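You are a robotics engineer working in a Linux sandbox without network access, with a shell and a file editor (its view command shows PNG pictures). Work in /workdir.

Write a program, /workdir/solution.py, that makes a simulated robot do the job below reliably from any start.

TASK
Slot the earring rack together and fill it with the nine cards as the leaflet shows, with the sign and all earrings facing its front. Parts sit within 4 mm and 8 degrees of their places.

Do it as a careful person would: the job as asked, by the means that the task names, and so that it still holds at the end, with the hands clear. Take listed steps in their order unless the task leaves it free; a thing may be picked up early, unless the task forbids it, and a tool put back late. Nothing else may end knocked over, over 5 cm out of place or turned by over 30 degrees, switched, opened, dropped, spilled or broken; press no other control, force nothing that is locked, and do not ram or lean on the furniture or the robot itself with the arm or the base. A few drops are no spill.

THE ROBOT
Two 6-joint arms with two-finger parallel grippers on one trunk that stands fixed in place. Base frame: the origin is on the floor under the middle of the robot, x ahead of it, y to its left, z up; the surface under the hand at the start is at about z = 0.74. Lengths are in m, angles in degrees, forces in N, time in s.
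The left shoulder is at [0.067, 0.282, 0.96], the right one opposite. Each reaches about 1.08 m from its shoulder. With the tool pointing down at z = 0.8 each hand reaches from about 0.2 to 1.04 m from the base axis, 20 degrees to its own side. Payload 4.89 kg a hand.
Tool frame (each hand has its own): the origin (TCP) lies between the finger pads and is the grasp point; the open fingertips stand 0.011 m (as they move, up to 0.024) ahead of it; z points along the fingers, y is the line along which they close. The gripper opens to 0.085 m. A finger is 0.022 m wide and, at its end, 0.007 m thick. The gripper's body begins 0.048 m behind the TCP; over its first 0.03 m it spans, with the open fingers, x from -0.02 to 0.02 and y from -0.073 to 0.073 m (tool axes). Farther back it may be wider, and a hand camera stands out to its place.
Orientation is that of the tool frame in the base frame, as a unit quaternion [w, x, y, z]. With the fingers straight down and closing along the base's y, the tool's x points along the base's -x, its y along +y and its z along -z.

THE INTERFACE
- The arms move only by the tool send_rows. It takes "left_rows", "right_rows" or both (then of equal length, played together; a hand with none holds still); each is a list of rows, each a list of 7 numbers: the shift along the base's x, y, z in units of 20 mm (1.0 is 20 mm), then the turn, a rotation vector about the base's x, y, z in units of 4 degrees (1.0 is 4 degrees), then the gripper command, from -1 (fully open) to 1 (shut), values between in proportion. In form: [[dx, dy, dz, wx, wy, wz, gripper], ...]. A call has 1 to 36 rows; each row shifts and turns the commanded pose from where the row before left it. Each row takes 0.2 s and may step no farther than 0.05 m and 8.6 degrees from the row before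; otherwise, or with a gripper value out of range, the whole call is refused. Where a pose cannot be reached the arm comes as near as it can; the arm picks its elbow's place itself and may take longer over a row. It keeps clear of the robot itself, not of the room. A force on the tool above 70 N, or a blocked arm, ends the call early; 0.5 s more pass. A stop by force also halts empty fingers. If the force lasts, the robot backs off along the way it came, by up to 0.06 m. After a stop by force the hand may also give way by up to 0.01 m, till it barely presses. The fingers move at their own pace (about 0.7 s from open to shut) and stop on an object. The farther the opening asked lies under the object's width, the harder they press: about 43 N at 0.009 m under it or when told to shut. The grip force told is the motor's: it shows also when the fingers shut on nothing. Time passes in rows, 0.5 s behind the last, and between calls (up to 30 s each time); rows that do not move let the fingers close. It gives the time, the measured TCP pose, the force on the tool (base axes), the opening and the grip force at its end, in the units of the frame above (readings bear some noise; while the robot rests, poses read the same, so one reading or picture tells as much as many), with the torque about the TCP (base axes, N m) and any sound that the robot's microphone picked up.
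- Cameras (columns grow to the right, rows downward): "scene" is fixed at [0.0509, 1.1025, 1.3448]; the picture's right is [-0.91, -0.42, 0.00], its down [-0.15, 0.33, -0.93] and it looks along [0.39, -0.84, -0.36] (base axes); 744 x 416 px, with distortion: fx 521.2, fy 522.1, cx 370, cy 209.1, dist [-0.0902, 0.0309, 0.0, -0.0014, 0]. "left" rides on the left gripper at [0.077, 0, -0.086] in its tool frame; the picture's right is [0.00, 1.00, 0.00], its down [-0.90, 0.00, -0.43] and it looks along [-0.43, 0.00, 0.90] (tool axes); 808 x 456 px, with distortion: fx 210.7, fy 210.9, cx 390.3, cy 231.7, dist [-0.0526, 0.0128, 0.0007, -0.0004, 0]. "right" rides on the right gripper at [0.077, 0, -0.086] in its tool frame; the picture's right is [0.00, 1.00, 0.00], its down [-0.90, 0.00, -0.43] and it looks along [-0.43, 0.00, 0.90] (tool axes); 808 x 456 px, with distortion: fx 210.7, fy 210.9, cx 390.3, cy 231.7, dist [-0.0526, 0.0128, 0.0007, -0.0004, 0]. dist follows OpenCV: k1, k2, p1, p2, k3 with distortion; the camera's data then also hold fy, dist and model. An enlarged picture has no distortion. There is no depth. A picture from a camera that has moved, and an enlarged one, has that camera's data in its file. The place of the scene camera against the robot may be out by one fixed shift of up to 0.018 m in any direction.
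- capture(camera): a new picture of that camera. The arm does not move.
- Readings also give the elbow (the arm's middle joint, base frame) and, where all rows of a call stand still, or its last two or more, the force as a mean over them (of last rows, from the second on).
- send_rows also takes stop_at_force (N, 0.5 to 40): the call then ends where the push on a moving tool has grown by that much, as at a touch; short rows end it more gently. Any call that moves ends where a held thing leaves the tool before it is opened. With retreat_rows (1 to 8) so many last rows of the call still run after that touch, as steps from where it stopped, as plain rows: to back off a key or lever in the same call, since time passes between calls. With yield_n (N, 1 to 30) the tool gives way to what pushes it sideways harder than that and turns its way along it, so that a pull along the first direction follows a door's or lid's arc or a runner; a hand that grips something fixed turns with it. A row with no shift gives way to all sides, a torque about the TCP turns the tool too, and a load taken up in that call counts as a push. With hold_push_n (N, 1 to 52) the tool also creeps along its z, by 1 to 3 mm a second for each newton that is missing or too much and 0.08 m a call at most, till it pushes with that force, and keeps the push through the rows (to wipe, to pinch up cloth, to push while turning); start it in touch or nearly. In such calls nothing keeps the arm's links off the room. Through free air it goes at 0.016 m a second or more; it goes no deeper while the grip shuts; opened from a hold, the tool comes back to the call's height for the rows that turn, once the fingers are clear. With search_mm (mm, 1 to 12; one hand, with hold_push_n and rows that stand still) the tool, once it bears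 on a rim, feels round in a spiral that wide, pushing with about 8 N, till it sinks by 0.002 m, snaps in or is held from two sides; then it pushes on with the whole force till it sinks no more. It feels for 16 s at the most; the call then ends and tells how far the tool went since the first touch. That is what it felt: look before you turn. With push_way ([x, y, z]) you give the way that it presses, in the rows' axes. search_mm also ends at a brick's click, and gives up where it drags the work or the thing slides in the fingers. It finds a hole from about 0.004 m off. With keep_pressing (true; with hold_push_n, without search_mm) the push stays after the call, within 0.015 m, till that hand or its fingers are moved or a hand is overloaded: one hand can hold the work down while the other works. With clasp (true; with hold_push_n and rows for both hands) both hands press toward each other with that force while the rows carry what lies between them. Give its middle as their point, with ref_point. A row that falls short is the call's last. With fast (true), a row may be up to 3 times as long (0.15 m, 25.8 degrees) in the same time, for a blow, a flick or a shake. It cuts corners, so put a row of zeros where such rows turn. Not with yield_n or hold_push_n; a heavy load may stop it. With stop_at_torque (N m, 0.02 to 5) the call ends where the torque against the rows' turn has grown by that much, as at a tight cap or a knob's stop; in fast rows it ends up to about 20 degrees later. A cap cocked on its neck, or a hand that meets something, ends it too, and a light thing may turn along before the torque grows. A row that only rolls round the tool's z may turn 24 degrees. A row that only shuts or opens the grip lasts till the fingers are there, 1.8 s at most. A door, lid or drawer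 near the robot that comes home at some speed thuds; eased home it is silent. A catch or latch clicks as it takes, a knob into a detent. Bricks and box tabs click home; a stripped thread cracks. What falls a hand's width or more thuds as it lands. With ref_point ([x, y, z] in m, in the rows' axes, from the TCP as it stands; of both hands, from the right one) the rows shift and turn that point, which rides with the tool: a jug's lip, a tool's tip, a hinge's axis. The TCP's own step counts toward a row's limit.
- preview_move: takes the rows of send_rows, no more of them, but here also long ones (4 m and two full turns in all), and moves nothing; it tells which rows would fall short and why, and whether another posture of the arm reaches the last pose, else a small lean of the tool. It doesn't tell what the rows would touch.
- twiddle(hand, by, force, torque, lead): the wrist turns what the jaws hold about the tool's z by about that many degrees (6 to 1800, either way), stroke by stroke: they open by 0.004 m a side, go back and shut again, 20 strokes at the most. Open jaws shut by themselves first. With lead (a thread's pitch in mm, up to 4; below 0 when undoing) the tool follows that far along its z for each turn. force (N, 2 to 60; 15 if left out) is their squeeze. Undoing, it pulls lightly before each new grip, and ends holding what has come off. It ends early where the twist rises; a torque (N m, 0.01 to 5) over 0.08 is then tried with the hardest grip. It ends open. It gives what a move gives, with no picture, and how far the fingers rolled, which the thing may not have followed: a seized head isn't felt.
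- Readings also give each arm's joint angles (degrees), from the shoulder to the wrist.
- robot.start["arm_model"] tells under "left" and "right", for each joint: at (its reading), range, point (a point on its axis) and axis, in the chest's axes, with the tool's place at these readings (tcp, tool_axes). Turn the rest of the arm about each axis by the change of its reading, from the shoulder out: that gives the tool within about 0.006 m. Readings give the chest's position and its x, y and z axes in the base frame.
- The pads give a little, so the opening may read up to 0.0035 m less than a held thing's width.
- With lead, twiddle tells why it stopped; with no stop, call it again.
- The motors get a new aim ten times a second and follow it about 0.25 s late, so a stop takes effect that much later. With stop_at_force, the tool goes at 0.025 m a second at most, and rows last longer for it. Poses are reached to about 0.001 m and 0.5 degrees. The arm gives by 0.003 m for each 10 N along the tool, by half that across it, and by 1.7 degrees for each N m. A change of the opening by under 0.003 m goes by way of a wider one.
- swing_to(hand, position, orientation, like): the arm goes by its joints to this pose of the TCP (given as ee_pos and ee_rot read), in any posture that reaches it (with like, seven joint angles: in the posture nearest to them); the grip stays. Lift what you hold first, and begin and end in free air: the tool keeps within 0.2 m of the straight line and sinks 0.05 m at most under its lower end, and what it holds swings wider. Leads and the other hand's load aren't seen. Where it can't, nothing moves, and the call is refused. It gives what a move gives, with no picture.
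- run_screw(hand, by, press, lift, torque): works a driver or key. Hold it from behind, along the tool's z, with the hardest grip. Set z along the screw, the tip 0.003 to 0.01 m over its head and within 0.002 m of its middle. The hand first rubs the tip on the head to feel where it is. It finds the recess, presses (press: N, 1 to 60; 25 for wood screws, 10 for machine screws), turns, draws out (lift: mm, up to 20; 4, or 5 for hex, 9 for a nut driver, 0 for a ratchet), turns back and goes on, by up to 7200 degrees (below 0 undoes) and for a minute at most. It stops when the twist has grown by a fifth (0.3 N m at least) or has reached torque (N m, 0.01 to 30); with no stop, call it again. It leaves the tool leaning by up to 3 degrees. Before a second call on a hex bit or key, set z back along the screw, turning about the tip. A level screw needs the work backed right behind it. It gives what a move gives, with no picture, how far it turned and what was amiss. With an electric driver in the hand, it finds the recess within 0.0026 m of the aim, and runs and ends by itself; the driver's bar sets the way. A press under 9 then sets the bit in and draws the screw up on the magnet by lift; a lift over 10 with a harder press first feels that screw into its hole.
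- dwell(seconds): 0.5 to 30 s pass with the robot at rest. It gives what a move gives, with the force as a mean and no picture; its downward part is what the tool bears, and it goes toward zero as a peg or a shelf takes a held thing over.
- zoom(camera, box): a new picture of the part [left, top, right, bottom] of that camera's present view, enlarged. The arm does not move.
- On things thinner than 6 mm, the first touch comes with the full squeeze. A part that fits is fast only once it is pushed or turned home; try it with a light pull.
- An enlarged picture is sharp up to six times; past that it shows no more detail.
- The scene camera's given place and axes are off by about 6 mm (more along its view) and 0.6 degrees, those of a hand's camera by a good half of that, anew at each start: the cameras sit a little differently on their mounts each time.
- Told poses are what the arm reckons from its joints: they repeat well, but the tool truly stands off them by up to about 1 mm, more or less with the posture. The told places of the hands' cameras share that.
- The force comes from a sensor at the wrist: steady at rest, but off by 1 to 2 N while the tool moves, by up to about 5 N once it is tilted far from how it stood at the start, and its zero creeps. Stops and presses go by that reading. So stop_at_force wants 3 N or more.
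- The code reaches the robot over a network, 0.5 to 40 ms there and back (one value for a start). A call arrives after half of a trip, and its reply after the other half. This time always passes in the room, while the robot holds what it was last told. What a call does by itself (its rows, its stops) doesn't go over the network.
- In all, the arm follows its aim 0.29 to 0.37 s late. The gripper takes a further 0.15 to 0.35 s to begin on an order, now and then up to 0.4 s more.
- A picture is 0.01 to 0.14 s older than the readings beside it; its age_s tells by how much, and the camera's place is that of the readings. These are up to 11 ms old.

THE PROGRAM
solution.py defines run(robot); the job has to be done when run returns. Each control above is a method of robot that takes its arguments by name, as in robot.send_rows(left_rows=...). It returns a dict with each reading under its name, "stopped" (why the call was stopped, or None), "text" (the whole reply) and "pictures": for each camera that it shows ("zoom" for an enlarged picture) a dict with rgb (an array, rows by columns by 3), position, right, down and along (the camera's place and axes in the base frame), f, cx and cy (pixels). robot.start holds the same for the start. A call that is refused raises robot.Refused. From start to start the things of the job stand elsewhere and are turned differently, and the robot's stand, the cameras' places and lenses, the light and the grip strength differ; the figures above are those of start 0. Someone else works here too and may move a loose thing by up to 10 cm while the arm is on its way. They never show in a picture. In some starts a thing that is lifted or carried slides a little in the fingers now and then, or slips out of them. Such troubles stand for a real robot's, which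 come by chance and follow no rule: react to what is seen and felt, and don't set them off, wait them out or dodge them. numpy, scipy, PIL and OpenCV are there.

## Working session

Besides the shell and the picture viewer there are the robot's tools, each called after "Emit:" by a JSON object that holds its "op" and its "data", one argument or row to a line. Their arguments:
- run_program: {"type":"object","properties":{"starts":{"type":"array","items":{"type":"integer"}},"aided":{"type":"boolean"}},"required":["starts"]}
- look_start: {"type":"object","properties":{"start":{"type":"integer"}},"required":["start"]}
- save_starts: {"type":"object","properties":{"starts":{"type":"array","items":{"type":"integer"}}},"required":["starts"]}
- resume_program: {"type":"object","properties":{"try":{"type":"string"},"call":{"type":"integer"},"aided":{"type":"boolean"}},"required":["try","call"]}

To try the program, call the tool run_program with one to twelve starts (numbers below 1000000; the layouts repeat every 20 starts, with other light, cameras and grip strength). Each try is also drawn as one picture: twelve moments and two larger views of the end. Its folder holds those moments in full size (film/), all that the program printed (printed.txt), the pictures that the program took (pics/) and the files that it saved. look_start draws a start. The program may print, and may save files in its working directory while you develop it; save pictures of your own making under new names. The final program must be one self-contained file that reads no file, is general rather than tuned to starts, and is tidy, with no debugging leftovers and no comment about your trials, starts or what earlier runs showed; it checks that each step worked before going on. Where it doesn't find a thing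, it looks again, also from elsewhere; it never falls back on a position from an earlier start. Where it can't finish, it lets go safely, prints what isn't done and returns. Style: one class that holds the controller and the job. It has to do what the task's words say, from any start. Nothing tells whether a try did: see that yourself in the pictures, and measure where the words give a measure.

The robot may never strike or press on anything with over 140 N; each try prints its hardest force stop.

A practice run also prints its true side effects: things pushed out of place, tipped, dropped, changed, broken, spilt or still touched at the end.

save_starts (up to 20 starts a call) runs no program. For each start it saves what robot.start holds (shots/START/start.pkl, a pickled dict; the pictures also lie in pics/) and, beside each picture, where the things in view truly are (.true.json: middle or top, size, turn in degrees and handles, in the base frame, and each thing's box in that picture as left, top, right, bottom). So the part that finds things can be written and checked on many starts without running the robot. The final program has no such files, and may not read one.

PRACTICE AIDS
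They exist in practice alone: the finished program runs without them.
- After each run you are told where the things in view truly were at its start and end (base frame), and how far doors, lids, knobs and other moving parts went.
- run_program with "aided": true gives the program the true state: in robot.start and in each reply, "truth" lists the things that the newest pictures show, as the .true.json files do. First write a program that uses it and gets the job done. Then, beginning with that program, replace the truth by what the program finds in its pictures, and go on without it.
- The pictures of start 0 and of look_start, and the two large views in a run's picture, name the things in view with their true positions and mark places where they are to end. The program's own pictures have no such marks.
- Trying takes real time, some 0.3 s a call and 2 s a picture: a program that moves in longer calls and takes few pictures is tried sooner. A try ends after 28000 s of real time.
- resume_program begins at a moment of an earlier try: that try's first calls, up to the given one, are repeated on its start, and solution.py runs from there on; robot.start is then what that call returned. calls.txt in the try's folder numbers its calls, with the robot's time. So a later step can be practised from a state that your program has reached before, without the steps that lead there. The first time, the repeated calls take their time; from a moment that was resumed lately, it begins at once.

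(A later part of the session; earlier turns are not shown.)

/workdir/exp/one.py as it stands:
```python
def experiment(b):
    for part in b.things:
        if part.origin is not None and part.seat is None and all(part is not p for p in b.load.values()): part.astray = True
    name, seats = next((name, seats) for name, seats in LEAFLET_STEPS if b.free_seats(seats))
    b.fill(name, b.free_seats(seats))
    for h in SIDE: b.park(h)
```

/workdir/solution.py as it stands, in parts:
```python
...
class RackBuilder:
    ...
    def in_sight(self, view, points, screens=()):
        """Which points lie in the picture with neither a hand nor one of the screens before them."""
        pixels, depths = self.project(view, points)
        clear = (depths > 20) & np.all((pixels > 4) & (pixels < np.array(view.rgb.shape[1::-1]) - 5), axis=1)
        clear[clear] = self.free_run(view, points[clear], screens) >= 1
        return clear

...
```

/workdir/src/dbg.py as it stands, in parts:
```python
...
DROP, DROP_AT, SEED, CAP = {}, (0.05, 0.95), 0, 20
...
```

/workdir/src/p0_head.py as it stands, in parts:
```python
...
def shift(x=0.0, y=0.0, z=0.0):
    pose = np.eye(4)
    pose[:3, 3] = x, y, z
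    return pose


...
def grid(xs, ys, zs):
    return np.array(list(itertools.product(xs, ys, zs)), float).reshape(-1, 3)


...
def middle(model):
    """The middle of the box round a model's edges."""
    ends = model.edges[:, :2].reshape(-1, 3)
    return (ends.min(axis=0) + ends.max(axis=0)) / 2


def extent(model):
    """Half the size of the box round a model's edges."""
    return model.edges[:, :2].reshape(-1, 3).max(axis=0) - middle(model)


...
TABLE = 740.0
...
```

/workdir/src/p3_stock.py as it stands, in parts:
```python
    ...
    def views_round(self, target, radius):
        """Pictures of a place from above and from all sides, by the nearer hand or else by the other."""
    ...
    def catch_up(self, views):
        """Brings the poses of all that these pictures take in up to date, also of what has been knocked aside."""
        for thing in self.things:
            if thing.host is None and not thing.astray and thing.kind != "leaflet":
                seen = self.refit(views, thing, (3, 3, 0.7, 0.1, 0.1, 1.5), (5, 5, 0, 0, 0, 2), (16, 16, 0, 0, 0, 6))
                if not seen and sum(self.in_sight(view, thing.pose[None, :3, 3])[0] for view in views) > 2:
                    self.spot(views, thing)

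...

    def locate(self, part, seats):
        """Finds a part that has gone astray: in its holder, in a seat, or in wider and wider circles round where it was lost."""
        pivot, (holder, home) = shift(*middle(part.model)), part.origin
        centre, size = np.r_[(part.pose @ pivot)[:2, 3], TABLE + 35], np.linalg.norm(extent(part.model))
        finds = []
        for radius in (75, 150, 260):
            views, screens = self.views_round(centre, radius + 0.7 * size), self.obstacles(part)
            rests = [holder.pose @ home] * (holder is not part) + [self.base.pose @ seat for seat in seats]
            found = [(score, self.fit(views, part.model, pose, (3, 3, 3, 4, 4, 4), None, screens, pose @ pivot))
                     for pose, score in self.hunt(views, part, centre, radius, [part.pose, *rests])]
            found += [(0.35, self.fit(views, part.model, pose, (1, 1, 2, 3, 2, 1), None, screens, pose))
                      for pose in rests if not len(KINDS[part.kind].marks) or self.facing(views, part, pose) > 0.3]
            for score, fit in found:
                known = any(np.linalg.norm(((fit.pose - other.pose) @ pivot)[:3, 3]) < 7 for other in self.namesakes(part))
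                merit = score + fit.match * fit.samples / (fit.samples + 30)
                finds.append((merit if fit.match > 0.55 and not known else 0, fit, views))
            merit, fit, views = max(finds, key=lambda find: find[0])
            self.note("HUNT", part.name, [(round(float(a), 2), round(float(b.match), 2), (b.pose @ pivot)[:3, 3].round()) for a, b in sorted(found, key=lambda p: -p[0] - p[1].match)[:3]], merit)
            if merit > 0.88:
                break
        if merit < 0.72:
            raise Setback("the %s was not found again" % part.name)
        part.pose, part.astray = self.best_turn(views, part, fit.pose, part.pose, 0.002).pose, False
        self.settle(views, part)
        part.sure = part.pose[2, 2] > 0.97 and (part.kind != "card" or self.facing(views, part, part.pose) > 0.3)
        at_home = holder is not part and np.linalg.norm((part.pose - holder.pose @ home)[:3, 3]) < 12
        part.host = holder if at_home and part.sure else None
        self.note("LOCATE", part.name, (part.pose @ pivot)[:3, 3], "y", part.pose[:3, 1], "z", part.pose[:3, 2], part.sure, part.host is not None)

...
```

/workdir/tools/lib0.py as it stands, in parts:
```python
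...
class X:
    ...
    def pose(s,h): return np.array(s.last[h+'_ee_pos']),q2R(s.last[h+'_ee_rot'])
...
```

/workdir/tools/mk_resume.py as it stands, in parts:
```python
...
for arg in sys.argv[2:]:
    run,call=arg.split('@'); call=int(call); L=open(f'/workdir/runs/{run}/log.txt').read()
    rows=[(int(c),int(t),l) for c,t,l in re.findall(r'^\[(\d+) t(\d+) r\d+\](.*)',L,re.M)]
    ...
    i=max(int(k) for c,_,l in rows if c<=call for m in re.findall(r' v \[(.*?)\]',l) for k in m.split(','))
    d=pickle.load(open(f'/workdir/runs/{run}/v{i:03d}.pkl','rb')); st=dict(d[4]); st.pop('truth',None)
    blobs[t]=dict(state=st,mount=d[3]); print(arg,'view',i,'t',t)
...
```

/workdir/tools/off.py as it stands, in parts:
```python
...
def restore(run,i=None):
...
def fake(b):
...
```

View /workdir/view/a.jpg

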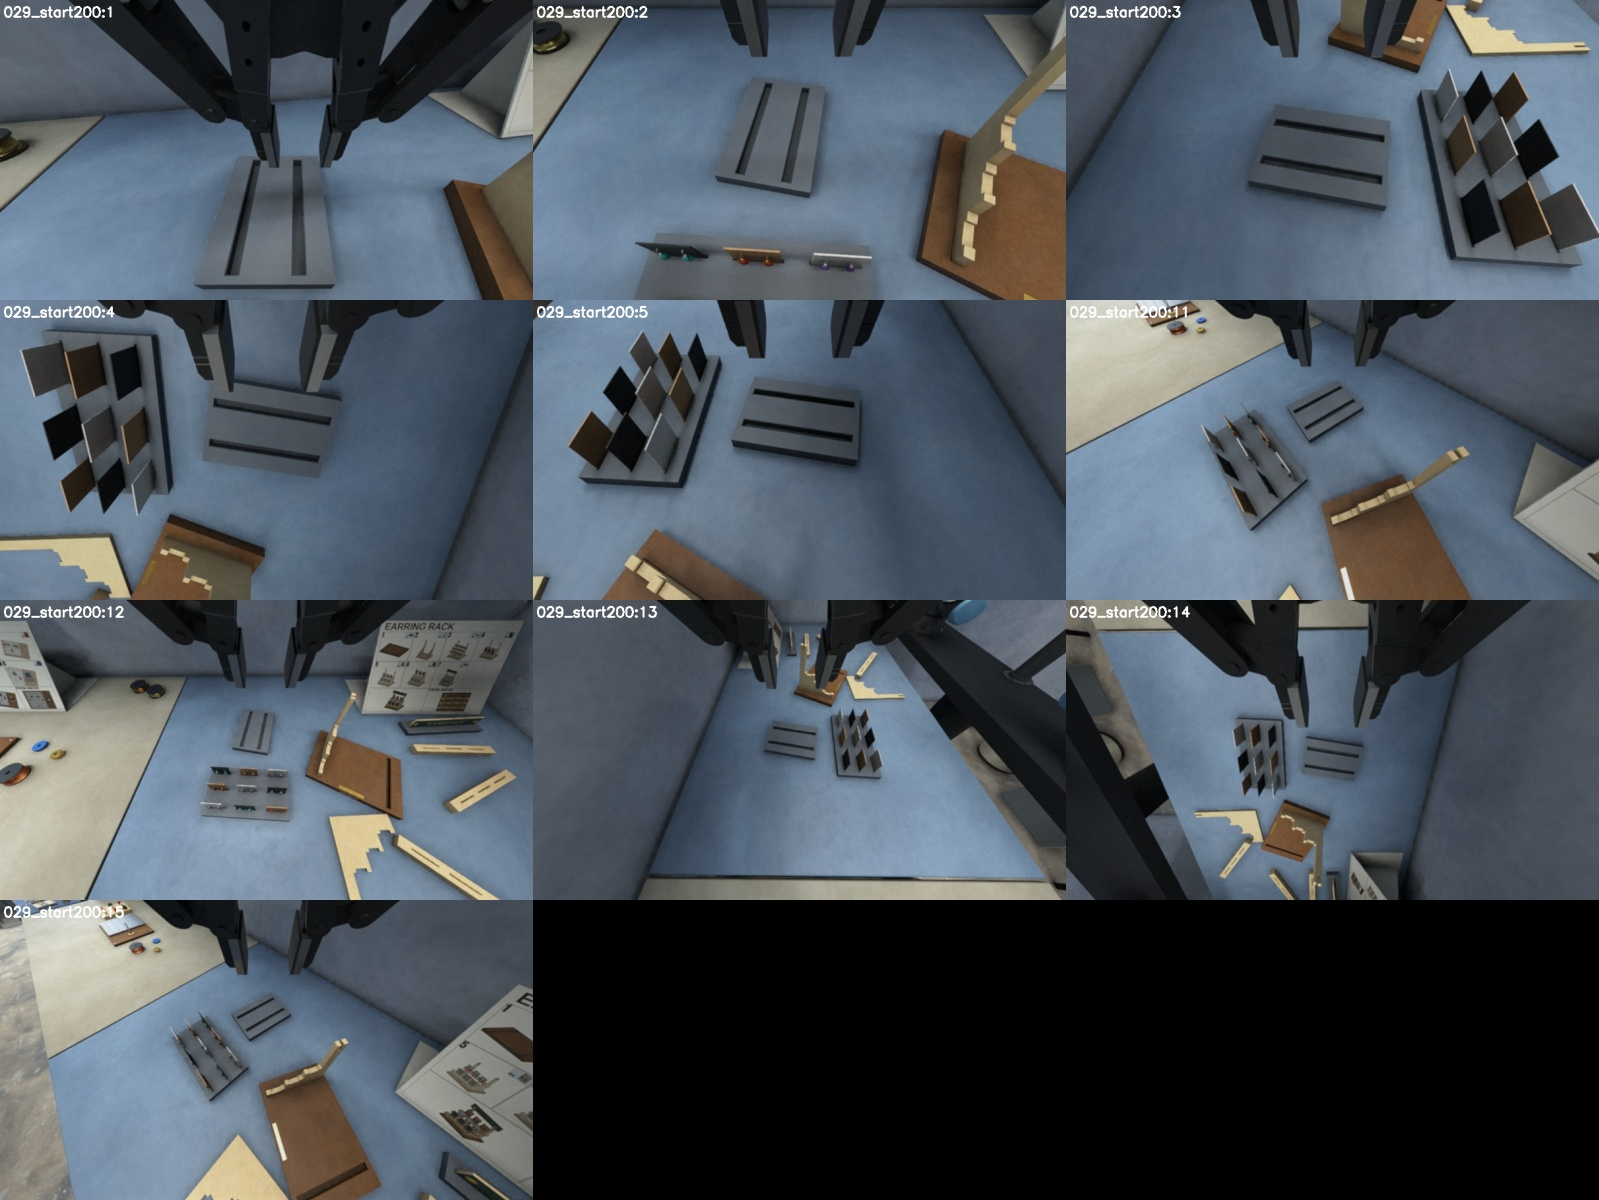

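```bash
cd /workdir && python3 - <<'E'
def sub(p,a,b,n=1):
    s=open(p).read(); assert s.count(a)==n,(p,a,s.count(a)); open(p,'w').write(s.replace(a,b))
p='src/p3_stock.py'
s=open(p).read()
sub(p,s[s.index('    def locate('):s.index('            views, screens = self.views_round')],'''    def locate(self, part, seats):
        """Finds a part that has gone astray: in its holder or a seat, round where it was lost, or anywhere on the table."""
        pivot, (holder, home) = shift(*middle(part.model)), part.origin
        lost, size = np.r_[(part.pose @ pivot)[:2, 3], TABLE + 35], np.linalg.norm(extent(part.model))
        quarters = sorted(grid((480, 800), (-300, 170), lost[2:]), key=lambda quarter: np.linalg.norm(quarter - lost))
        finds = []
        for centre, radius in [(lost, 75), (lost, 150), (lost, 260), *((quarter, 250) for quarter in quarters)]:
''')
sub(p,'''            if merit > 0.88:
                break
        if merit < 0.72:
''','''            if merit > (0.88 if radius < 200 else 0.72):
                break
        else:
''')
sub('tools/mk_resume.py',"run,call=arg.split('@');","run,call,*view=arg.split('@');")
sub('tools/mk_resume.py',"    d=pickle.load","    i=int(view[0]) if view else i\n    d=pickle.load")
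E
sed -n '/def locate/,/def settle/p' src/p3_stock.py; python3 tools/mk_resume.py exp/one.py 028_start200@73@27
```

```text
    def locate(self, part, seats):
        """Finds a part that has gone astray: in its holder or a seat, round where it was lost, or anywhere on the table."""
        pivot, (holder, home) = shift(*middle(part.model)), part.origin
        lost, size = np.r_[(part.pose @ pivot)[:2, 3], TABLE + 35], np.linalg.norm(extent(part.model))
        quarters = sorted(grid((480, 800), (-300, 170), lost[2:]), key=lambda quarter: np.linalg.norm(quarter - lost))
        finds = []
        for centre, radius in [(lost, 75), (lost, 150), (lost, 260), *((quarter, 250) for quarter in quarters)]:
            views, screens = self.views_round(centre, radius + 0.7 * size), self.obstacles(part)
            rests = [holder.pose @ home] * (holder is not part) + [self.base.pose @ seat for seat in seats]
            found = [(score, self.fit(views, part.model, pose, (3, 3, 3, 4, 4, 4), None, screens, pose @ pivot))
                     for pose, score in self.hunt(views, part, centre, radius, [part.pose, *rests])]
            found += [(0.35, self.fit(views, part.model, pose, (1, 1, 2, 3, 2, 1), None, screens, pose))
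                      for pose in rests if not len(KINDS[part.kind].marks) or self.facing(views, part, pose) > 0.3]
            for score, fit in found:
                known = any(np.linalg.norm(((fit.pose - other.pose) @ pivot)[:3, 3]) < 7 for other in self.namesakes(part))
                merit = score + fit.match * fit.samples / (fit.samples + 30)
                finds.append((merit if fit.match > 0.55 and not known else 0, fit, views))
            merit, fit, views = max(finds, key=lambda find: find[0])
            self.note("HUNT", part.name, [(round(float(a), 2), round(float(b.match), 2), (b.pose @ pivot)[:3, 3].round()) for a, b in sorted(found, key=lambda p: -p[0] - p[1].match)[:3]], merit)
            if merit > (0.88 if radius < 200 else 0.72):
                break
        else:
            raise Setback("the %s was not found again" % part.name)
        part.pose, part.astray = self.best_turn(views, part, fit.pose, part.pose, 0.002).pose, False
        self.settle(views, part)
        part.sure = part.pose[2, 2] > 0.97 and (part.kind != "card" or self.facing(views, part, part.pose) > 0.3)
        at_home = holder is not part and np.linalg.norm((part.pose - holder.pose @ home)[:3, 3]) < 12
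        part.host = holder if at_home and part.sure else None
        self.note("LOCATE", part.name, (part.pose @ pivot)[:3, 3], "y", part.pose[:3, 1], "z", part.pose[:3, 2], part.sure, part.host is not None)

    def settle(self, views, part):
028_start200@73@27 view 27 t 202
ok
```

Emit:
{"op": "resume_program", "data": {
  "try": "028_start200",
  "call": 72,
  "aided": false
}}

```text
start 200: the program ran to its end; ended at 457 s after 72 calls; force stops 0; side effects: none; picture: runs/030_start200/film.png
truly, at the start (base frame, m): rack base middle [0.669, -0.022, 0.749], turned -114.0 degrees; stepped side panel middle [0.8, 0.275, 0.846], turned -100.0 degrees; stepped side panel middle [0.791, 0.222, 0.846], turned -100.0 degrees; slotted rail middle [0.442, -0.158, 0.751], turned 54.0 degrees; black earring card middle [0.562, 0.263, 0.779], turned -93.0 degrees; black earring card middle [0.598, 0.189, 0.779], turned -93.0 degrees; black earring card middle [0.645, 0.331, 0.779], turned -93.0 degrees; slotted rail middle [0.608, -0.337, 0.751], turned -70.0 degrees; white earring card middle [0.566, 0.335, 0.779], turned -93.0 degrees; white earring card middle [0.602, 0.261, 0.779], turned -93.0 degrees; white earring card middle [0.638, 0.187, 0.779], turned -93.0 degrees; slotted rail middle [0.719, -0.344, 0.751], turned -92.0 degrees; brown earring card middle [0.558, 0.191, 0.779], turned -93.0 degrees; brown earring card middle [0.606, 0.333, 0.779], turned -93.0 degrees; brown earring card middle [0.642, 0.259, 0.779], turned -93.0 degrees; green sign middle [0.808, -0.373, 0.769], turned -87.0 degrees
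truly, at the end (base frame, m): rack base middle [0.667, -0.034, 0.749], turned -117.0 degrees; stepped side panel middle [0.705, 0.042, 0.846], turned -117.0 degrees; stepped side panel middle [0.63, -0.11, 0.846], turned -116.0 degrees; slotted rail middle [0.442, -0.158, 0.751], turned 54.0 degrees; black earring card middle [0.562, 0.263, 0.779], turned -93.0 degrees; black earring card middle [0.598, 0.189, 0.779], turned -93.0 degrees; black earring card middle [0.645, 0.331, 0.779], turned -93.0 degrees; slotted rail middle [0.608, -0.337, 0.751], turned -70.0 degrees; white earring card middle [0.566, 0.335, 0.779], turned -93.0 degrees; white earring card middle [0.602, 0.261, 0.779], turned -93.0 degrees; white earring card middle [0.638, 0.187, 0.779], turned -93.0 degrees; slotted rail middle [0.719, -0.344, 0.751], turned -92.0 degrees; brown earring card middle [0.558, 0.191, 0.779], turned -93.0 degrees; brown earring card middle [0.606, 0.333, 0.779], turned -93.0 degrees; brown earring card middle [0.642, 0.259, 0.779], turned -93.0 degrees; green sign middle [0.808, -0.373, 0.769], turned -87.0 degrees
t 456.6 pics 23 real 308
```

```bash
cd /workdir && python3 - <<'E'
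def sub(p,a,b,n=1):
    s=open(p).read(); assert s.count(a)==n,(p,a,s.count(a)); open(p,'w').write(s.replace(a,b))
sub('src/p3_stock.py','''                if not seen and sum(self.in_sight(view, thing.pose[None, :3, 3])[0] for view in views) > 2:
''','''                sightings = sum(self.in_sight(view, thing.pose[None, :3, 3])[0] for view in views)
                if not seen and sightings > 2 and thing.origin is None:
''')
E
cd tools; cat > t_quart.py <<'E'
from off import *
for r in sorted(glob.glob('/workdir/runs/028_*'))[::3]:
    run=r.split('/')[-1]; b,v=restore(run,None if '200' not in run else 30); fake(b); b.catch_up=lambda V:None
    out=[]
    for q in grid((480,800),(-300,170),[775]):
        for size in (40,122):
            try: out.append(len(b.views_round(q,250+.7*size)))
            except Setback: out.append(0)
    print(run,out,flush=True)
E
python3 t_quart.py; cd ..; cat > stress.sh <<'E'
cd /workdir; cat src/p*.py src/dbg.py > solution.py; echo "DROP, DROP_AT, SEED, CAP = $1, (0.05, 0.95), $2, 24" >> solution.py; python -m py_compile solution.py && echo built
E
sh stress.sh "{'panel': 0.35, 'rail': 0.2, 'card': 0.1, 'sign': 0.4}" 11; grep -n "_in.stack(0)\[4\]" src/dbg.py | cut -c1-160
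```

```text
028_start106 [5, 5, 5, 5, 2, 4, 5, 5]
028_start204 [5, 5, 5, 5, 5, 5, 5, 5]
028_start208 [5, 5, 5, 5, 5, 5, 5, 5]
028_start215 [5, 5, 5, 5, 5, 4, 5, 5]
built
84:        if part is not None and len(poses) > 14 and _in.stack(0)[4].function == 'place' and not hasattr(part, 'dropped'):
```

Emit:
{"op": "run_program", "data": {
  "starts": [301,302,303,307,311,312,313,314,316,319],
  "aided": true
}}

```text
start 301: the program ran to its end; ended at 1048 s after 394 calls; force stops 0; side effects: none; picture: runs/031_start301/film.png
truly, at the start (base frame, m): rack base middle [0.606, -0.118, 0.749], turned 179.0 degrees; stepped side panel middle [0.951, 0.159, 0.846], turned -125.0 degrees; stepped side panel middle [0.919, 0.115, 0.846], turned -125.0 degrees; slotted rail middle [0.55, -0.426, 0.751], turned -77.0 degrees; black earring card middle [0.644, 0.143, 0.779], turned -108.0 degrees; black earring card middle [0.659, 0.062, 0.779], turned -108.0 degrees; black earring card middle [0.742, 0.186, 0.779], turned -108.0 degrees; slotted rail middle [0.649, -0.39, 0.751], turned -90.0 degrees; white earring card middle [0.667, 0.211, 0.779], turned -108.0 degrees; white earring card middle [0.682, 0.131, 0.779], turned -108.0 degrees; white earring card middle [0.697, 0.05, 0.779], turned -108.0 degrees; slotted rail middle [0.727, -0.44, 0.751], turned -90.0 degrees; brown earring card middle [0.621, 0.075, 0.779], turned -108.0 degrees; brown earring card middle [0.705, 0.199, 0.779], turned -108.0 degrees; brown earring card middle [0.72, 0.118, 0.779], turned -108.0 degrees; green sign middle [0.803, -0.347, 0.769], turned -90.0 degrees
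truly, at the end (base frame, m): rack base middle [0.606, -0.119, 0.749], turned 180.0 degrees; stepped side panel middle [0.521, -0.118, 0.846], turned 179.0 degrees; stepped side panel middle [0.692, -0.12, 0.846], turned 180.0 degrees; slotted rail middle [0.607, -0.071, 0.782], turned 179.0 degrees; black earring card middle [0.543, -0.066, 0.815], turned 179.0 degrees; black earring card middle [0.671, -0.068, 0.815], turned 179.0 degrees; black earring card middle [0.607, -0.067, 0.815], turned 179.0 degrees; slotted rail middle [0.606, -0.151, 0.842], turned 179.0 degrees; white earring card middle [0.671, -0.108, 0.845], turned 179.0 degrees; white earring card middle [0.542, -0.107, 0.845], turned 179.0 degrees; white earring card middle [0.607, -0.107, 0.845], turned 179.0 degrees; slotted rail middle [0.607, -0.111, 0.812], turned 179.0 degrees; brown earring card middle [0.606, -0.147, 0.875], turned 179.0 degrees; brown earring card middle [0.542, -0.146, 0.875], turned 179.0 degrees; brown earring card middle [0.67, -0.148, 0.875], turned 179.0 degrees; green sign middle [0.606, -0.179, 0.941], turned -1.0 degrees
The rack is put together and holds all nine cards.
t 1048.5 pics 127 real 1384

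start 302: the program ran to its end; ended at 1995 s after 666 calls; force stops 0; side effects: none; picture: runs/031_start302/film.png
truly, at the start (base frame, m): rack base middle [0.607, -0.076, 0.749], turned 93.0 degrees; stepped side panel middle [0.847, 0.22, 0.846], turned -109.0 degrees; stepped side panel middle [0.829, 0.169, 0.846], turned -109.0 degrees; slotted rail middle [0.475, -0.304, 0.751], turned -13.0 degrees; black earring card middle [0.511, 0.189, 0.779], turned -91.0 degrees; black earring card middle [0.55, 0.117, 0.779], turned -91.0 degrees; black earring card middle [0.592, 0.26, 0.779], turned -91.0 degrees; slotted rail middle [0.63, -0.399, 0.751], turned -85.0 degrees; white earring card middle [0.512, 0.261, 0.779], turned -91.0 degrees; white earring card middle [0.551, 0.189, 0.779], turned -91.0 degrees; white earring card middle [0.59, 0.116, 0.779], turned -91.0 degrees; slotted rail middle [0.689, -0.48, 0.751], turned -91.0 degrees; brown earring card middle [0.51, 0.117, 0.779], turned -91.0 degrees; brown earring card middle [0.552, 0.261, 0.779], turned -91.0 degrees; brown earring card middle [0.591, 0.188, 0.779], turned -91.0 degrees; green sign middle [0.814, -0.414, 0.769], turned -89.0 degrees
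truly, at the end (base frame, m): rack base middle [0.607, -0.076, 0.749], turned 93.0 degrees; stepped side panel middle [0.603, 0.009, 0.846], turned 93.0 degrees; stepped side panel middle [0.611, -0.161, 0.846], turned 93.0 degrees; slotted rail middle [0.616, -0.076, 0.816], turned -88.0 degrees; black earring card middle [0.655, -0.01, 0.815], turned 93.0 degrees; black earring card middle [0.659, -0.073, 0.815], turned 93.0 degrees; black earring card middle [0.662, -0.137, 0.815], turned 93.0 degrees; slotted rail middle [0.574, -0.077, 0.842], turned -87.0 degrees; white earring card middle [0.621, -0.141, 0.846], turned 92.0 degrees; white earring card middle [0.619, -0.077, 0.848], turned 92.0 degrees; white earring card middle [0.384, -0.079, 0.743], turned -177.0 degrees; slotted rail middle [0.654, -0.073, 0.782], turned -87.0 degrees; brown earring card middle [0.575, -0.014, 0.875], turned 93.0 degrees; brown earring card middle [0.581, -0.142, 0.875], turned 93.0 degrees; brown earring card middle [0.577, -0.078, 0.875], turned 93.0 degrees; green sign middle [0.547, -0.079, 0.941], turned 93.0 degrees
GAVE UP white card capped call 659
Not finished: capped. Not in place: white card, brown card.
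t 1994.8 pics 178 real 2485

start 303: the program ran to its end; ended at 1163 s after 414 calls; force stops 0; side effects: none; picture: runs/031_start303/film.png
truly, at the start (base frame, m): rack base middle [0.649, -0.04, 0.749], turned 102.0 degrees; stepped side panel middle [0.745, 0.233, 0.846], turned -87.0 degrees; stepped side panel middle [0.748, 0.179, 0.846], turned -87.0 degrees; slotted rail middle [0.345, -0.136, 0.751], turned -64.0 degrees; black earring card middle [0.397, 0.128, 0.779], turned -72.0 degrees; black earring card middle [0.457, 0.072, 0.779], turned -72.0 degrees; black earring card middle [0.45, 0.221, 0.779], turned -72.0 degrees; slotted rail middle [0.516, -0.36, 0.751], turned -95.0 degrees; white earring card middle [0.374, 0.196, 0.779], turned -72.0 degrees; white earring card middle [0.435, 0.14, 0.779], turned -72.0 degrees; white earring card middle [0.495, 0.085, 0.779], turned -72.0 degrees; slotted rail middle [0.605, -0.3, 0.751], turned -101.0 degrees; brown earring card middle [0.419, 0.059, 0.779], turned -72.0 degrees; brown earring card middle [0.412, 0.209, 0.779], turned -72.0 degrees; brown earring card middle [0.473, 0.153, 0.779], turned -72.0 degrees; green sign middle [0.699, -0.375, 0.769], turned -79.0 degrees
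truly, at the end (base frame, m): rack base middle [0.649, -0.04, 0.749], turned 102.0 degrees; stepped side panel middle [0.632, 0.043, 0.846], turned 102.0 degrees; stepped side panel middle [0.666, -0.124, 0.846], turned 102.0 degrees; slotted rail middle [0.657, -0.038, 0.812], turned -78.0 degrees; black earring card middle [0.7, -0.029, 0.815], turned 102.0 degrees; black earring card middle [0.687, 0.034, 0.815], turned 102.0 degrees; black earring card middle [0.713, -0.092, 0.815], turned 102.0 degrees; slotted rail middle [0.618, -0.047, 0.842], turned -78.0 degrees; white earring card middle [0.673, -0.101, 0.845], turned 102.0 degrees; white earring card middle [0.647, 0.025, 0.845], turned 102.0 degrees; white earring card middle [0.661, -0.038, 0.845], turned 102.0 degrees; slotted rail middle [0.696, -0.03, 0.782], turned -78.0 degrees; brown earring card middle [0.608, 0.017, 0.875], turned 102.0 degrees; brown earring card middle [0.635, -0.109, 0.875], turned 102.0 degrees; brown earring card middle [0.621, -0.046, 0.875], turned 102.0 degrees; green sign middle [0.59, -0.052, 0.941], turned 102.0 degrees
The rack is put together and holds all nine cards.
t 1162.8 pics 135 real 1504

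start 307: the program ran to its end; ended at 1499 s after 513 calls; force stops 0; side effects: none; picture: runs/031_start307/film.png
truly, at the start (base frame, m): rack base middle [0.731, -0.059, 0.749], turned 10.0 degrees; stepped side panel middle [0.969, 0.136, 0.846], turned -53.0 degrees; stepped side panel middle [1.002, 0.093, 0.846], turned -53.0 degrees; slotted rail middle [0.649, -0.461, 0.751], turned 84.0 degrees; black earring card middle [0.596, 0.227, 0.779], turned -117.0 degrees; black earring card middle [0.599, 0.144, 0.779], turned -117.0 degrees; black earring card middle [0.7, 0.254, 0.779], turned -117.0 degrees; slotted rail middle [0.787, -0.314, 0.751], turned -86.0 degrees; white earring card middle [0.629, 0.291, 0.779], turned -117.0 degrees; white earring card middle [0.632, 0.209, 0.779], turned -117.0 degrees; white earring card middle [0.634, 0.126, 0.779], turned -117.0 degrees; slotted rail middle [0.509, -0.265, 0.751], turned 83.0 degrees; brown earring card middle [0.563, 0.163, 0.779], turned -117.0 degrees; brown earring card middle [0.664, 0.273, 0.779], turned -117.0 degrees; brown earring card middle [0.667, 0.19, 0.779], turned -117.0 degrees; green sign middle [0.86, -0.409, 0.769], turned -88.0 degrees
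truly, at the end (base frame, m): rack base middle [0.731, -0.058, 0.749], turned 10.0 degrees; stepped side panel middle [0.815, -0.043, 0.846], turned 10.0 degrees; stepped side panel middle [0.648, -0.072, 0.846], turned 10.0 degrees; slotted rail middle [0.726, -0.026, 0.842], turned 10.0 degrees; black earring card middle [0.677, -0.119, 0.815], turned 10.0 degrees; black earring card middle [0.74, -0.108, 0.815], turned 10.0 degrees; black earring card middle [0.804, -0.098, 0.815], turned 10.0 degrees; slotted rail middle [0.733, -0.065, 0.812], turned -170.0 degrees; white earring card middle [0.797, -0.059, 0.845], turned 10.0 degrees; white earring card middle [0.671, -0.079, 0.845], turned 10.0 degrees; white earring card middle [0.734, -0.069, 0.845], turned 10.0 degrees; slotted rail middle [0.74, -0.105, 0.782], turned 10.0 degrees; brown earring card middle [0.727, -0.029, 0.875], turned 10.0 degrees; brown earring card middle [0.664, -0.04, 0.875], turned 10.0 degrees; brown earring card middle [0.791, -0.019, 0.875], turned 10.0 degrees; green sign middle [0.722, 0.002, 0.941], turned 10.0 degrees
The rack is put together and holds all nine cards.
t 1499.3 pics 160 real 1862

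start 311: the program ran to its end; ended at 1723 s after 507 calls; force stops 0; side effects: rack black2 is still touched; picture: runs/031_start311/film.png
truly, at the start (base frame, m): rack base middle [0.567, -0.029, 0.749], turned 23.0 degrees; stepped side panel middle [0.735, 0.307, 0.846], turned -87.0 degrees; stepped side panel middle [0.738, 0.253, 0.846], turned -87.0 degrees; slotted rail middle [0.367, -0.328, 0.751], turned -51.0 degrees; black earring card middle [0.383, 0.229, 0.779], turned -87.0 degrees; black earring card middle [0.426, 0.159, 0.779], turned -87.0 degrees; black earring card middle [0.459, 0.305, 0.779], turned -87.0 degrees; slotted rail middle [0.509, -0.316, 0.751], turned -73.0 degrees; white earring card middle [0.379, 0.301, 0.779], turned -87.0 degrees; white earring card middle [0.423, 0.231, 0.779], turned -87.0 degrees; white earring card middle [0.466, 0.161, 0.779], turned -87.0 degrees; slotted rail middle [0.594, -0.285, 0.751], turned -83.0 degrees; brown earring card middle [0.386, 0.157, 0.779], turned -87.0 degrees; brown earring card middle [0.419, 0.303, 0.779], turned -87.0 degrees; brown earring card middle [0.463, 0.233, 0.779], turned -87.0 degrees; green sign middle [0.698, -0.335, 0.769], turned -80.0 degrees
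truly, at the end (base frame, m): rack base middle [0.615, -0.009, 0.749], turned 9.0 degrees; stepped side panel middle [0.699, 0.004, 0.846], turned 9.0 degrees; stepped side panel middle [0.531, -0.023, 0.846], turned 9.0 degrees; slotted rail middle [0.623, -0.057, 0.782], turned -171.0 degrees; black earring card middle [0.623, -0.061, 0.815], turned 9.0 degrees; black earring card middle [0.686, -0.05, 0.815], turned 9.0 degrees; black earring card middle [0.413, 0.062, 0.873], turned -122.0 degrees; slotted rail middle [0.616, -0.017, 0.812], turned -171.0 degrees; white earring card middle [0.379, 0.301, 0.779], turned -87.0 degrees; white earring card middle [0.423, 0.231, 0.779], turned -87.0 degrees; white earring card middle [0.466, 0.161, 0.779], turned -87.0 degrees; slotted rail middle [0.61, 0.022, 0.842], turned -171.0 degrees; brown earring card middle [0.386, 0.157, 0.779], turned -87.0 degrees; brown earring card middle [0.419, 0.303, 0.779], turned -87.0 degrees; brown earring card middle [0.463, 0.233, 0.779], turned -87.0 degrees; green sign middle [0.698, -0.335, 0.769], turned -80.0 degrees
GAVE UP black card capped call 506
Not finished: capped. Not in place: black card, white card, brown card, sign.
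The left hand is not clear: there is no room to set the black card down.
t 1723.0 pics 154 real 2281

start 312: the program ran to its end; ended at 1191 s after 421 calls; force stops 0; side effects: none; picture: runs/031_start312/film.png
truly, at the start (base frame, m): rack base middle [0.723, -0.046, 0.749], turned 14.0 degrees; stepped side panel middle [0.843, 0.212, 0.846], turned -113.0 degrees; stepped side panel middle [0.822, 0.162, 0.846], turned -113.0 degrees; slotted rail middle [0.473, -0.398, 0.751], turned -45.0 degrees; black earring card middle [0.566, 0.219, 0.779], turned -91.0 degrees; black earring card middle [0.604, 0.146, 0.779], turned -91.0 degrees; black earring card middle [0.647, 0.289, 0.779], turned -91.0 degrees; slotted rail middle [0.652, -0.337, 0.751], turned -90.0 degrees; white earring card middle [0.567, 0.291, 0.779], turned -91.0 degrees; white earring card middle [0.606, 0.218, 0.779], turned -91.0 degrees; white earring card middle [0.644, 0.145, 0.779], turned -91.0 degrees; slotted rail middle [0.493, -0.142, 0.751], turned -71.0 degrees; brown earring card middle [0.564, 0.147, 0.779], turned -91.0 degrees; brown earring card middle [0.607, 0.29, 0.779], turned -91.0 degrees; brown earring card middle [0.646, 0.217, 0.779], turned -91.0 degrees; green sign middle [0.808, -0.402, 0.769], turned -104.0 degrees
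truly, at the end (base frame, m): rack base middle [0.723, -0.047, 0.749], turned 14.0 degrees; stepped side panel middle [0.641, -0.067, 0.846], turned 14.0 degrees; stepped side panel middle [0.806, -0.026, 0.846], turned 14.0 degrees; slotted rail middle [0.716, -0.015, 0.842], turned 14.0 degrees; black earring card middle [0.674, -0.112, 0.815], turned 14.0 degrees; black earring card middle [0.736, -0.096, 0.815], turned 14.0 degrees; black earring card middle [0.798, -0.081, 0.815], turned 14.0 degrees; slotted rail middle [0.725, -0.054, 0.812], turned -166.0 degrees; white earring card middle [0.664, -0.073, 0.845], turned 14.0 degrees; white earring card middle [0.788, -0.042, 0.845], turned 14.0 degrees; white earring card middle [0.726, -0.058, 0.845], turned 14.0 degrees; slotted rail middle [0.735, -0.093, 0.782], turned -166.0 degrees; brown earring card middle [0.716, -0.019, 0.875], turned 14.0 degrees; brown earring card middle [0.655, -0.034, 0.875], turned 14.0 degrees; brown earring card middle [0.778, -0.003, 0.875], turned 15.0 degrees; green sign middle [0.709, 0.012, 0.941], turned 14.0 degrees
The rack is put together and holds all nine cards.
t 1191.0 pics 131 real 1514

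start 313: the program ran to its end; ended at 1106 s after 400 calls; force stops 0; side effects: none; picture: runs/031_start313/film.png
truly, at the start (base frame, m): rack base middle [0.684, -0.013, 0.749], turned -14.0 degrees; stepped side panel middle [0.89, 0.222, 0.846], turned -118.0 degrees; stepped side panel middle [0.865, 0.174, 0.846], turned -118.0 degrees; slotted rail middle [0.475, -0.246, 0.751], turned -113.0 degrees; black earring card middle [0.623, 0.288, 0.779], turned -117.0 degrees; black earring card middle [0.625, 0.206, 0.779], turned -117.0 degrees; black earring card middle [0.727, 0.316, 0.779], turned -117.0 degrees; slotted rail middle [0.592, -0.285, 0.751], turned -89.0 degrees; white earring card middle [0.655, 0.352, 0.779], turned -117.0 degrees; white earring card middle [0.658, 0.27, 0.779], turned -117.0 degrees; white earring card middle [0.661, 0.188, 0.779], turned -117.0 degrees; slotted rail middle [0.701, -0.287, 0.751], turned -102.0 degrees; brown earring card middle [0.59, 0.224, 0.779], turned -117.0 degrees; brown earring card middle [0.691, 0.334, 0.779], turned -117.0 degrees; brown earring card middle [0.694, 0.252, 0.779], turned -117.0 degrees; green sign middle [0.805, -0.322, 0.769], turned -89.0 degrees
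truly, at the end (base frame, m): rack base middle [0.684, -0.013, 0.749], turned -14.0 degrees; stepped side panel middle [0.602, 0.007, 0.846], turned -14.0 degrees; stepped side panel middle [0.767, -0.034, 0.846], turned -14.0 degrees; slotted rail middle [0.682, -0.021, 0.812], turned 166.0 degrees; black earring card middle [0.672, -0.064, 0.815], turned -14.0 degrees; black earring card middle [0.609, -0.048, 0.815], turned -14.0 degrees; black earring card middle [0.734, -0.078, 0.815], turned -14.0 degrees; slotted rail middle [0.692, 0.018, 0.842], turned 166.0 degrees; white earring card middle [0.744, -0.04, 0.845], turned -15.0 degrees; white earring card middle [0.62, -0.009, 0.845], turned -14.0 degrees; white earring card middle [0.682, -0.024, 0.845], turned -14.0 degrees; slotted rail middle [0.672, -0.06, 0.782], turned 166.0 degrees; brown earring card middle [0.692, 0.014, 0.875], turned -14.0 degrees; brown earring card middle [0.754, -0.001, 0.875], turned -15.0 degrees; brown earring card middle [0.629, 0.03, 0.875], turned -14.0 degrees; green sign middle [0.699, 0.045, 0.941], turned -14.0 degrees
The rack is put together and holds all nine cards.
t 1106.1 pics 127 real 1381

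start 314: the program ran to its end; ended at 1168 s after 413 calls; force stops 0; side effects: none; picture: runs/031_start314/film.png
truly, at the start (base frame, m): rack base middle [0.533, -0.066, 0.749], turned 156.0 degrees; stepped side panel middle [0.998, 0.217, 0.846], turned -111.0 degrees; stepped side panel middle [0.978, 0.167, 0.846], turned -111.0 degrees; slotted rail middle [0.773, -0.338, 0.751], turned -92.0 degrees; black earring card middle [0.736, 0.218, 0.779], turned -109.0 degrees; black earring card middle [0.751, 0.137, 0.779], turned -109.0 degrees; black earring card middle [0.835, 0.261, 0.779], turned -109.0 degrees; slotted rail middle [0.717, -0.365, 0.751], turned -85.0 degrees; white earring card middle [0.759, 0.287, 0.779], turned -109.0 degrees; white earring card middle [0.774, 0.206, 0.779], turned -109.0 degrees; white earring card middle [0.789, 0.125, 0.779], turned -109.0 degrees; slotted rail middle [0.598, -0.332, 0.751], turned 77.0 degrees; brown earring card middle [0.713, 0.15, 0.779], turned -109.0 degrees; brown earring card middle [0.797, 0.274, 0.779], turned -109.0 degrees; brown earring card middle [0.812, 0.193, 0.779], turned -109.0 degrees; green sign middle [0.867, -0.24, 0.769], turned -88.0 degrees
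truly, at the end (base frame, m): rack base middle [0.532, -0.066, 0.749], turned 156.0 degrees; stepped side panel middle [0.61, -0.101, 0.846], turned 156.0 degrees; stepped side panel middle [0.455, -0.03, 0.846], turned 156.0 degrees; slotted rail middle [0.552, -0.022, 0.782], turned -24.0 degrees; black earring card middle [0.612, -0.045, 0.815], turned 156.0 degrees; black earring card middle [0.495, 0.008, 0.815], turned 156.0 degrees; black earring card middle [0.554, -0.018, 0.815], turned 156.0 degrees; slotted rail middle [0.536, -0.058, 0.812], turned -24.0 degrees; white earring card middle [0.595, -0.082, 0.845], turned 156.0 degrees; white earring card middle [0.479, -0.029, 0.845], turned 156.0 degrees; white earring card middle [0.537, -0.055, 0.845], turned 156.0 degrees; slotted rail middle [0.519, -0.094, 0.842], turned 156.0 degrees; brown earring card middle [0.521, -0.091, 0.875], turned 156.0 degrees; brown earring card middle [0.578, -0.118, 0.875], turned 155.0 degrees; brown earring card middle [0.462, -0.064, 0.875], turned 156.0 degrees; green sign middle [0.508, -0.12, 0.941], turned 156.0 degrees
The rack is put together and holds all nine cards.
t 1168.0 pics 140 real 1460

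start 316: the program ran to its end; ended at 1102 s after 420 calls; force stops 0; side effects: none; picture: runs/031_start316/film.png
truly, at the start (base frame, m): rack base middle [0.58, 0.023, 0.749], turned 18.0 degrees; stepped side panel middle [0.794, 0.279, 0.846], turned -66.0 degrees; stepped side panel middle [0.816, 0.229, 0.846], turned -66.0 degrees; slotted rail middle [0.481, -0.269, 0.751], turned 65.0 degrees; black earring card middle [0.538, 0.341, 0.779], turned -118.0 degrees; black earring card middle [0.539, 0.258, 0.779], turned -118.0 degrees; black earring card middle [0.643, 0.366, 0.779], turned -118.0 degrees; slotted rail middle [0.654, -0.244, 0.751], turned -78.0 degrees; white earring card middle [0.572, 0.404, 0.779], turned -118.0 degrees; white earring card middle [0.573, 0.322, 0.779], turned -118.0 degrees; white earring card middle [0.574, 0.239, 0.779], turned -118.0 degrees; slotted rail middle [0.719, -0.254, 0.751], turned -90.0 degrees; brown earring card middle [0.504, 0.278, 0.779], turned -118.0 degrees; brown earring card middle [0.607, 0.385, 0.779], turned -118.0 degrees; brown earring card middle [0.608, 0.303, 0.779], turned -118.0 degrees; green sign middle [0.78, -0.304, 0.769], turned -91.0 degrees
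truly, at the end (base frame, m): rack base middle [0.581, 0.024, 0.749], turned 18.0 degrees; stepped side panel middle [0.661, 0.051, 0.846], turned 18.0 degrees; stepped side panel middle [0.5, -0.002, 0.846], turned 18.0 degrees; slotted rail middle [0.595, -0.021, 0.782], turned 18.0 degrees; black earring card middle [0.597, -0.024, 0.815], turned 18.0 degrees; black earring card middle [0.657, -0.005, 0.815], turned 18.0 degrees; black earring card middle [0.536, -0.045, 0.815], turned 18.0 degrees; slotted rail middle [0.571, 0.055, 0.842], turned -162.0 degrees; white earring card middle [0.524, -0.006, 0.845], turned 18.0 degrees; white earring card middle [0.645, 0.033, 0.845], turned 18.0 degrees; white earring card middle [0.585, 0.013, 0.845], turned 18.0 degrees; slotted rail middle [0.583, 0.017, 0.812], turned -162.0 degrees; brown earring card middle [0.572, 0.052, 0.875], turned 18.0 degrees; brown earring card middle [0.632, 0.072, 0.875], turned 17.0 degrees; brown earring card middle [0.511, 0.032, 0.875], turned 18.0 degrees; green sign middle [0.562, 0.082, 0.941], turned 18.0 degrees
The rack is put together and holds all nine cards.
t 1102.0 pics 137 real 1400

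start 319: the program ran to its end; ended at 1016 s after 381 calls; force stops 0; side effects: none; picture: runs/031_start319/film.png
truly, at the start (base frame, m): rack base middle [0.649, 0.034, 0.749], turned -22.0 degrees; stepped side panel middle [0.821, 0.291, 0.846], turned -77.0 degrees; stepped side panel middle [0.833, 0.239, 0.846], turned -77.0 degrees; slotted rail middle [0.432, -0.204, 0.751], turned -92.0 degrees; black earring card middle [0.549, 0.3, 0.779], turned -85.0 degrees; black earring card middle [0.595, 0.232, 0.779], turned -85.0 degrees; black earring card middle [0.623, 0.379, 0.779], turned -85.0 degrees; slotted rail middle [0.565, -0.289, 0.751], turned -62.0 degrees; white earring card middle [0.543, 0.372, 0.779], turned -85.0 degrees; white earring card middle [0.589, 0.304, 0.779], turned -85.0 degrees; white earring card middle [0.634, 0.235, 0.779], turned -85.0 degrees; slotted rail middle [0.665, -0.247, 0.751], turned -88.0 degrees; brown earring card middle [0.555, 0.229, 0.779], turned -85.0 degrees; brown earring card middle [0.583, 0.375, 0.779], turned -85.0 degrees; brown earring card middle [0.629, 0.307, 0.779], turned -85.0 degrees; green sign middle [0.76, -0.288, 0.769], turned -79.0 degrees
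truly, at the end (base frame, m): rack base middle [0.649, 0.034, 0.749], turned -22.0 degrees; stepped side panel middle [0.728, 0.001, 0.846], turned -22.0 degrees; stepped side panel middle [0.57, 0.066, 0.846], turned -22.0 degrees; slotted rail middle [0.631, -0.01, 0.782], turned 158.0 degrees; black earring card middle [0.629, -0.014, 0.815], turned -22.0 degrees; black earring card middle [0.571, 0.011, 0.815], turned -22.0 degrees; black earring card middle [0.688, -0.038, 0.815], turned -22.0 degrees; slotted rail middle [0.646, 0.027, 0.812], turned -22.0 degrees; white earring card middle [0.704, -0.001, 0.845], turned -22.0 degrees; white earring card middle [0.586, 0.048, 0.845], turned -23.0 degrees; white earring card middle [0.645, 0.023, 0.845], turned -22.0 degrees; slotted rail middle [0.661, 0.064, 0.842], turned 158.0 degrees; brown earring card middle [0.66, 0.06, 0.875], turned -22.0 degrees; brown earring card middle [0.719, 0.036, 0.875], turned -22.0 degrees; brown earring card middle [0.601, 0.085, 0.875], turned -22.0 degrees; green sign middle [0.672, 0.089, 0.941], turned -22.0 degrees
The rack is put together and holds all nine cards.
t 1015.8 pics 123 real 1300
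```

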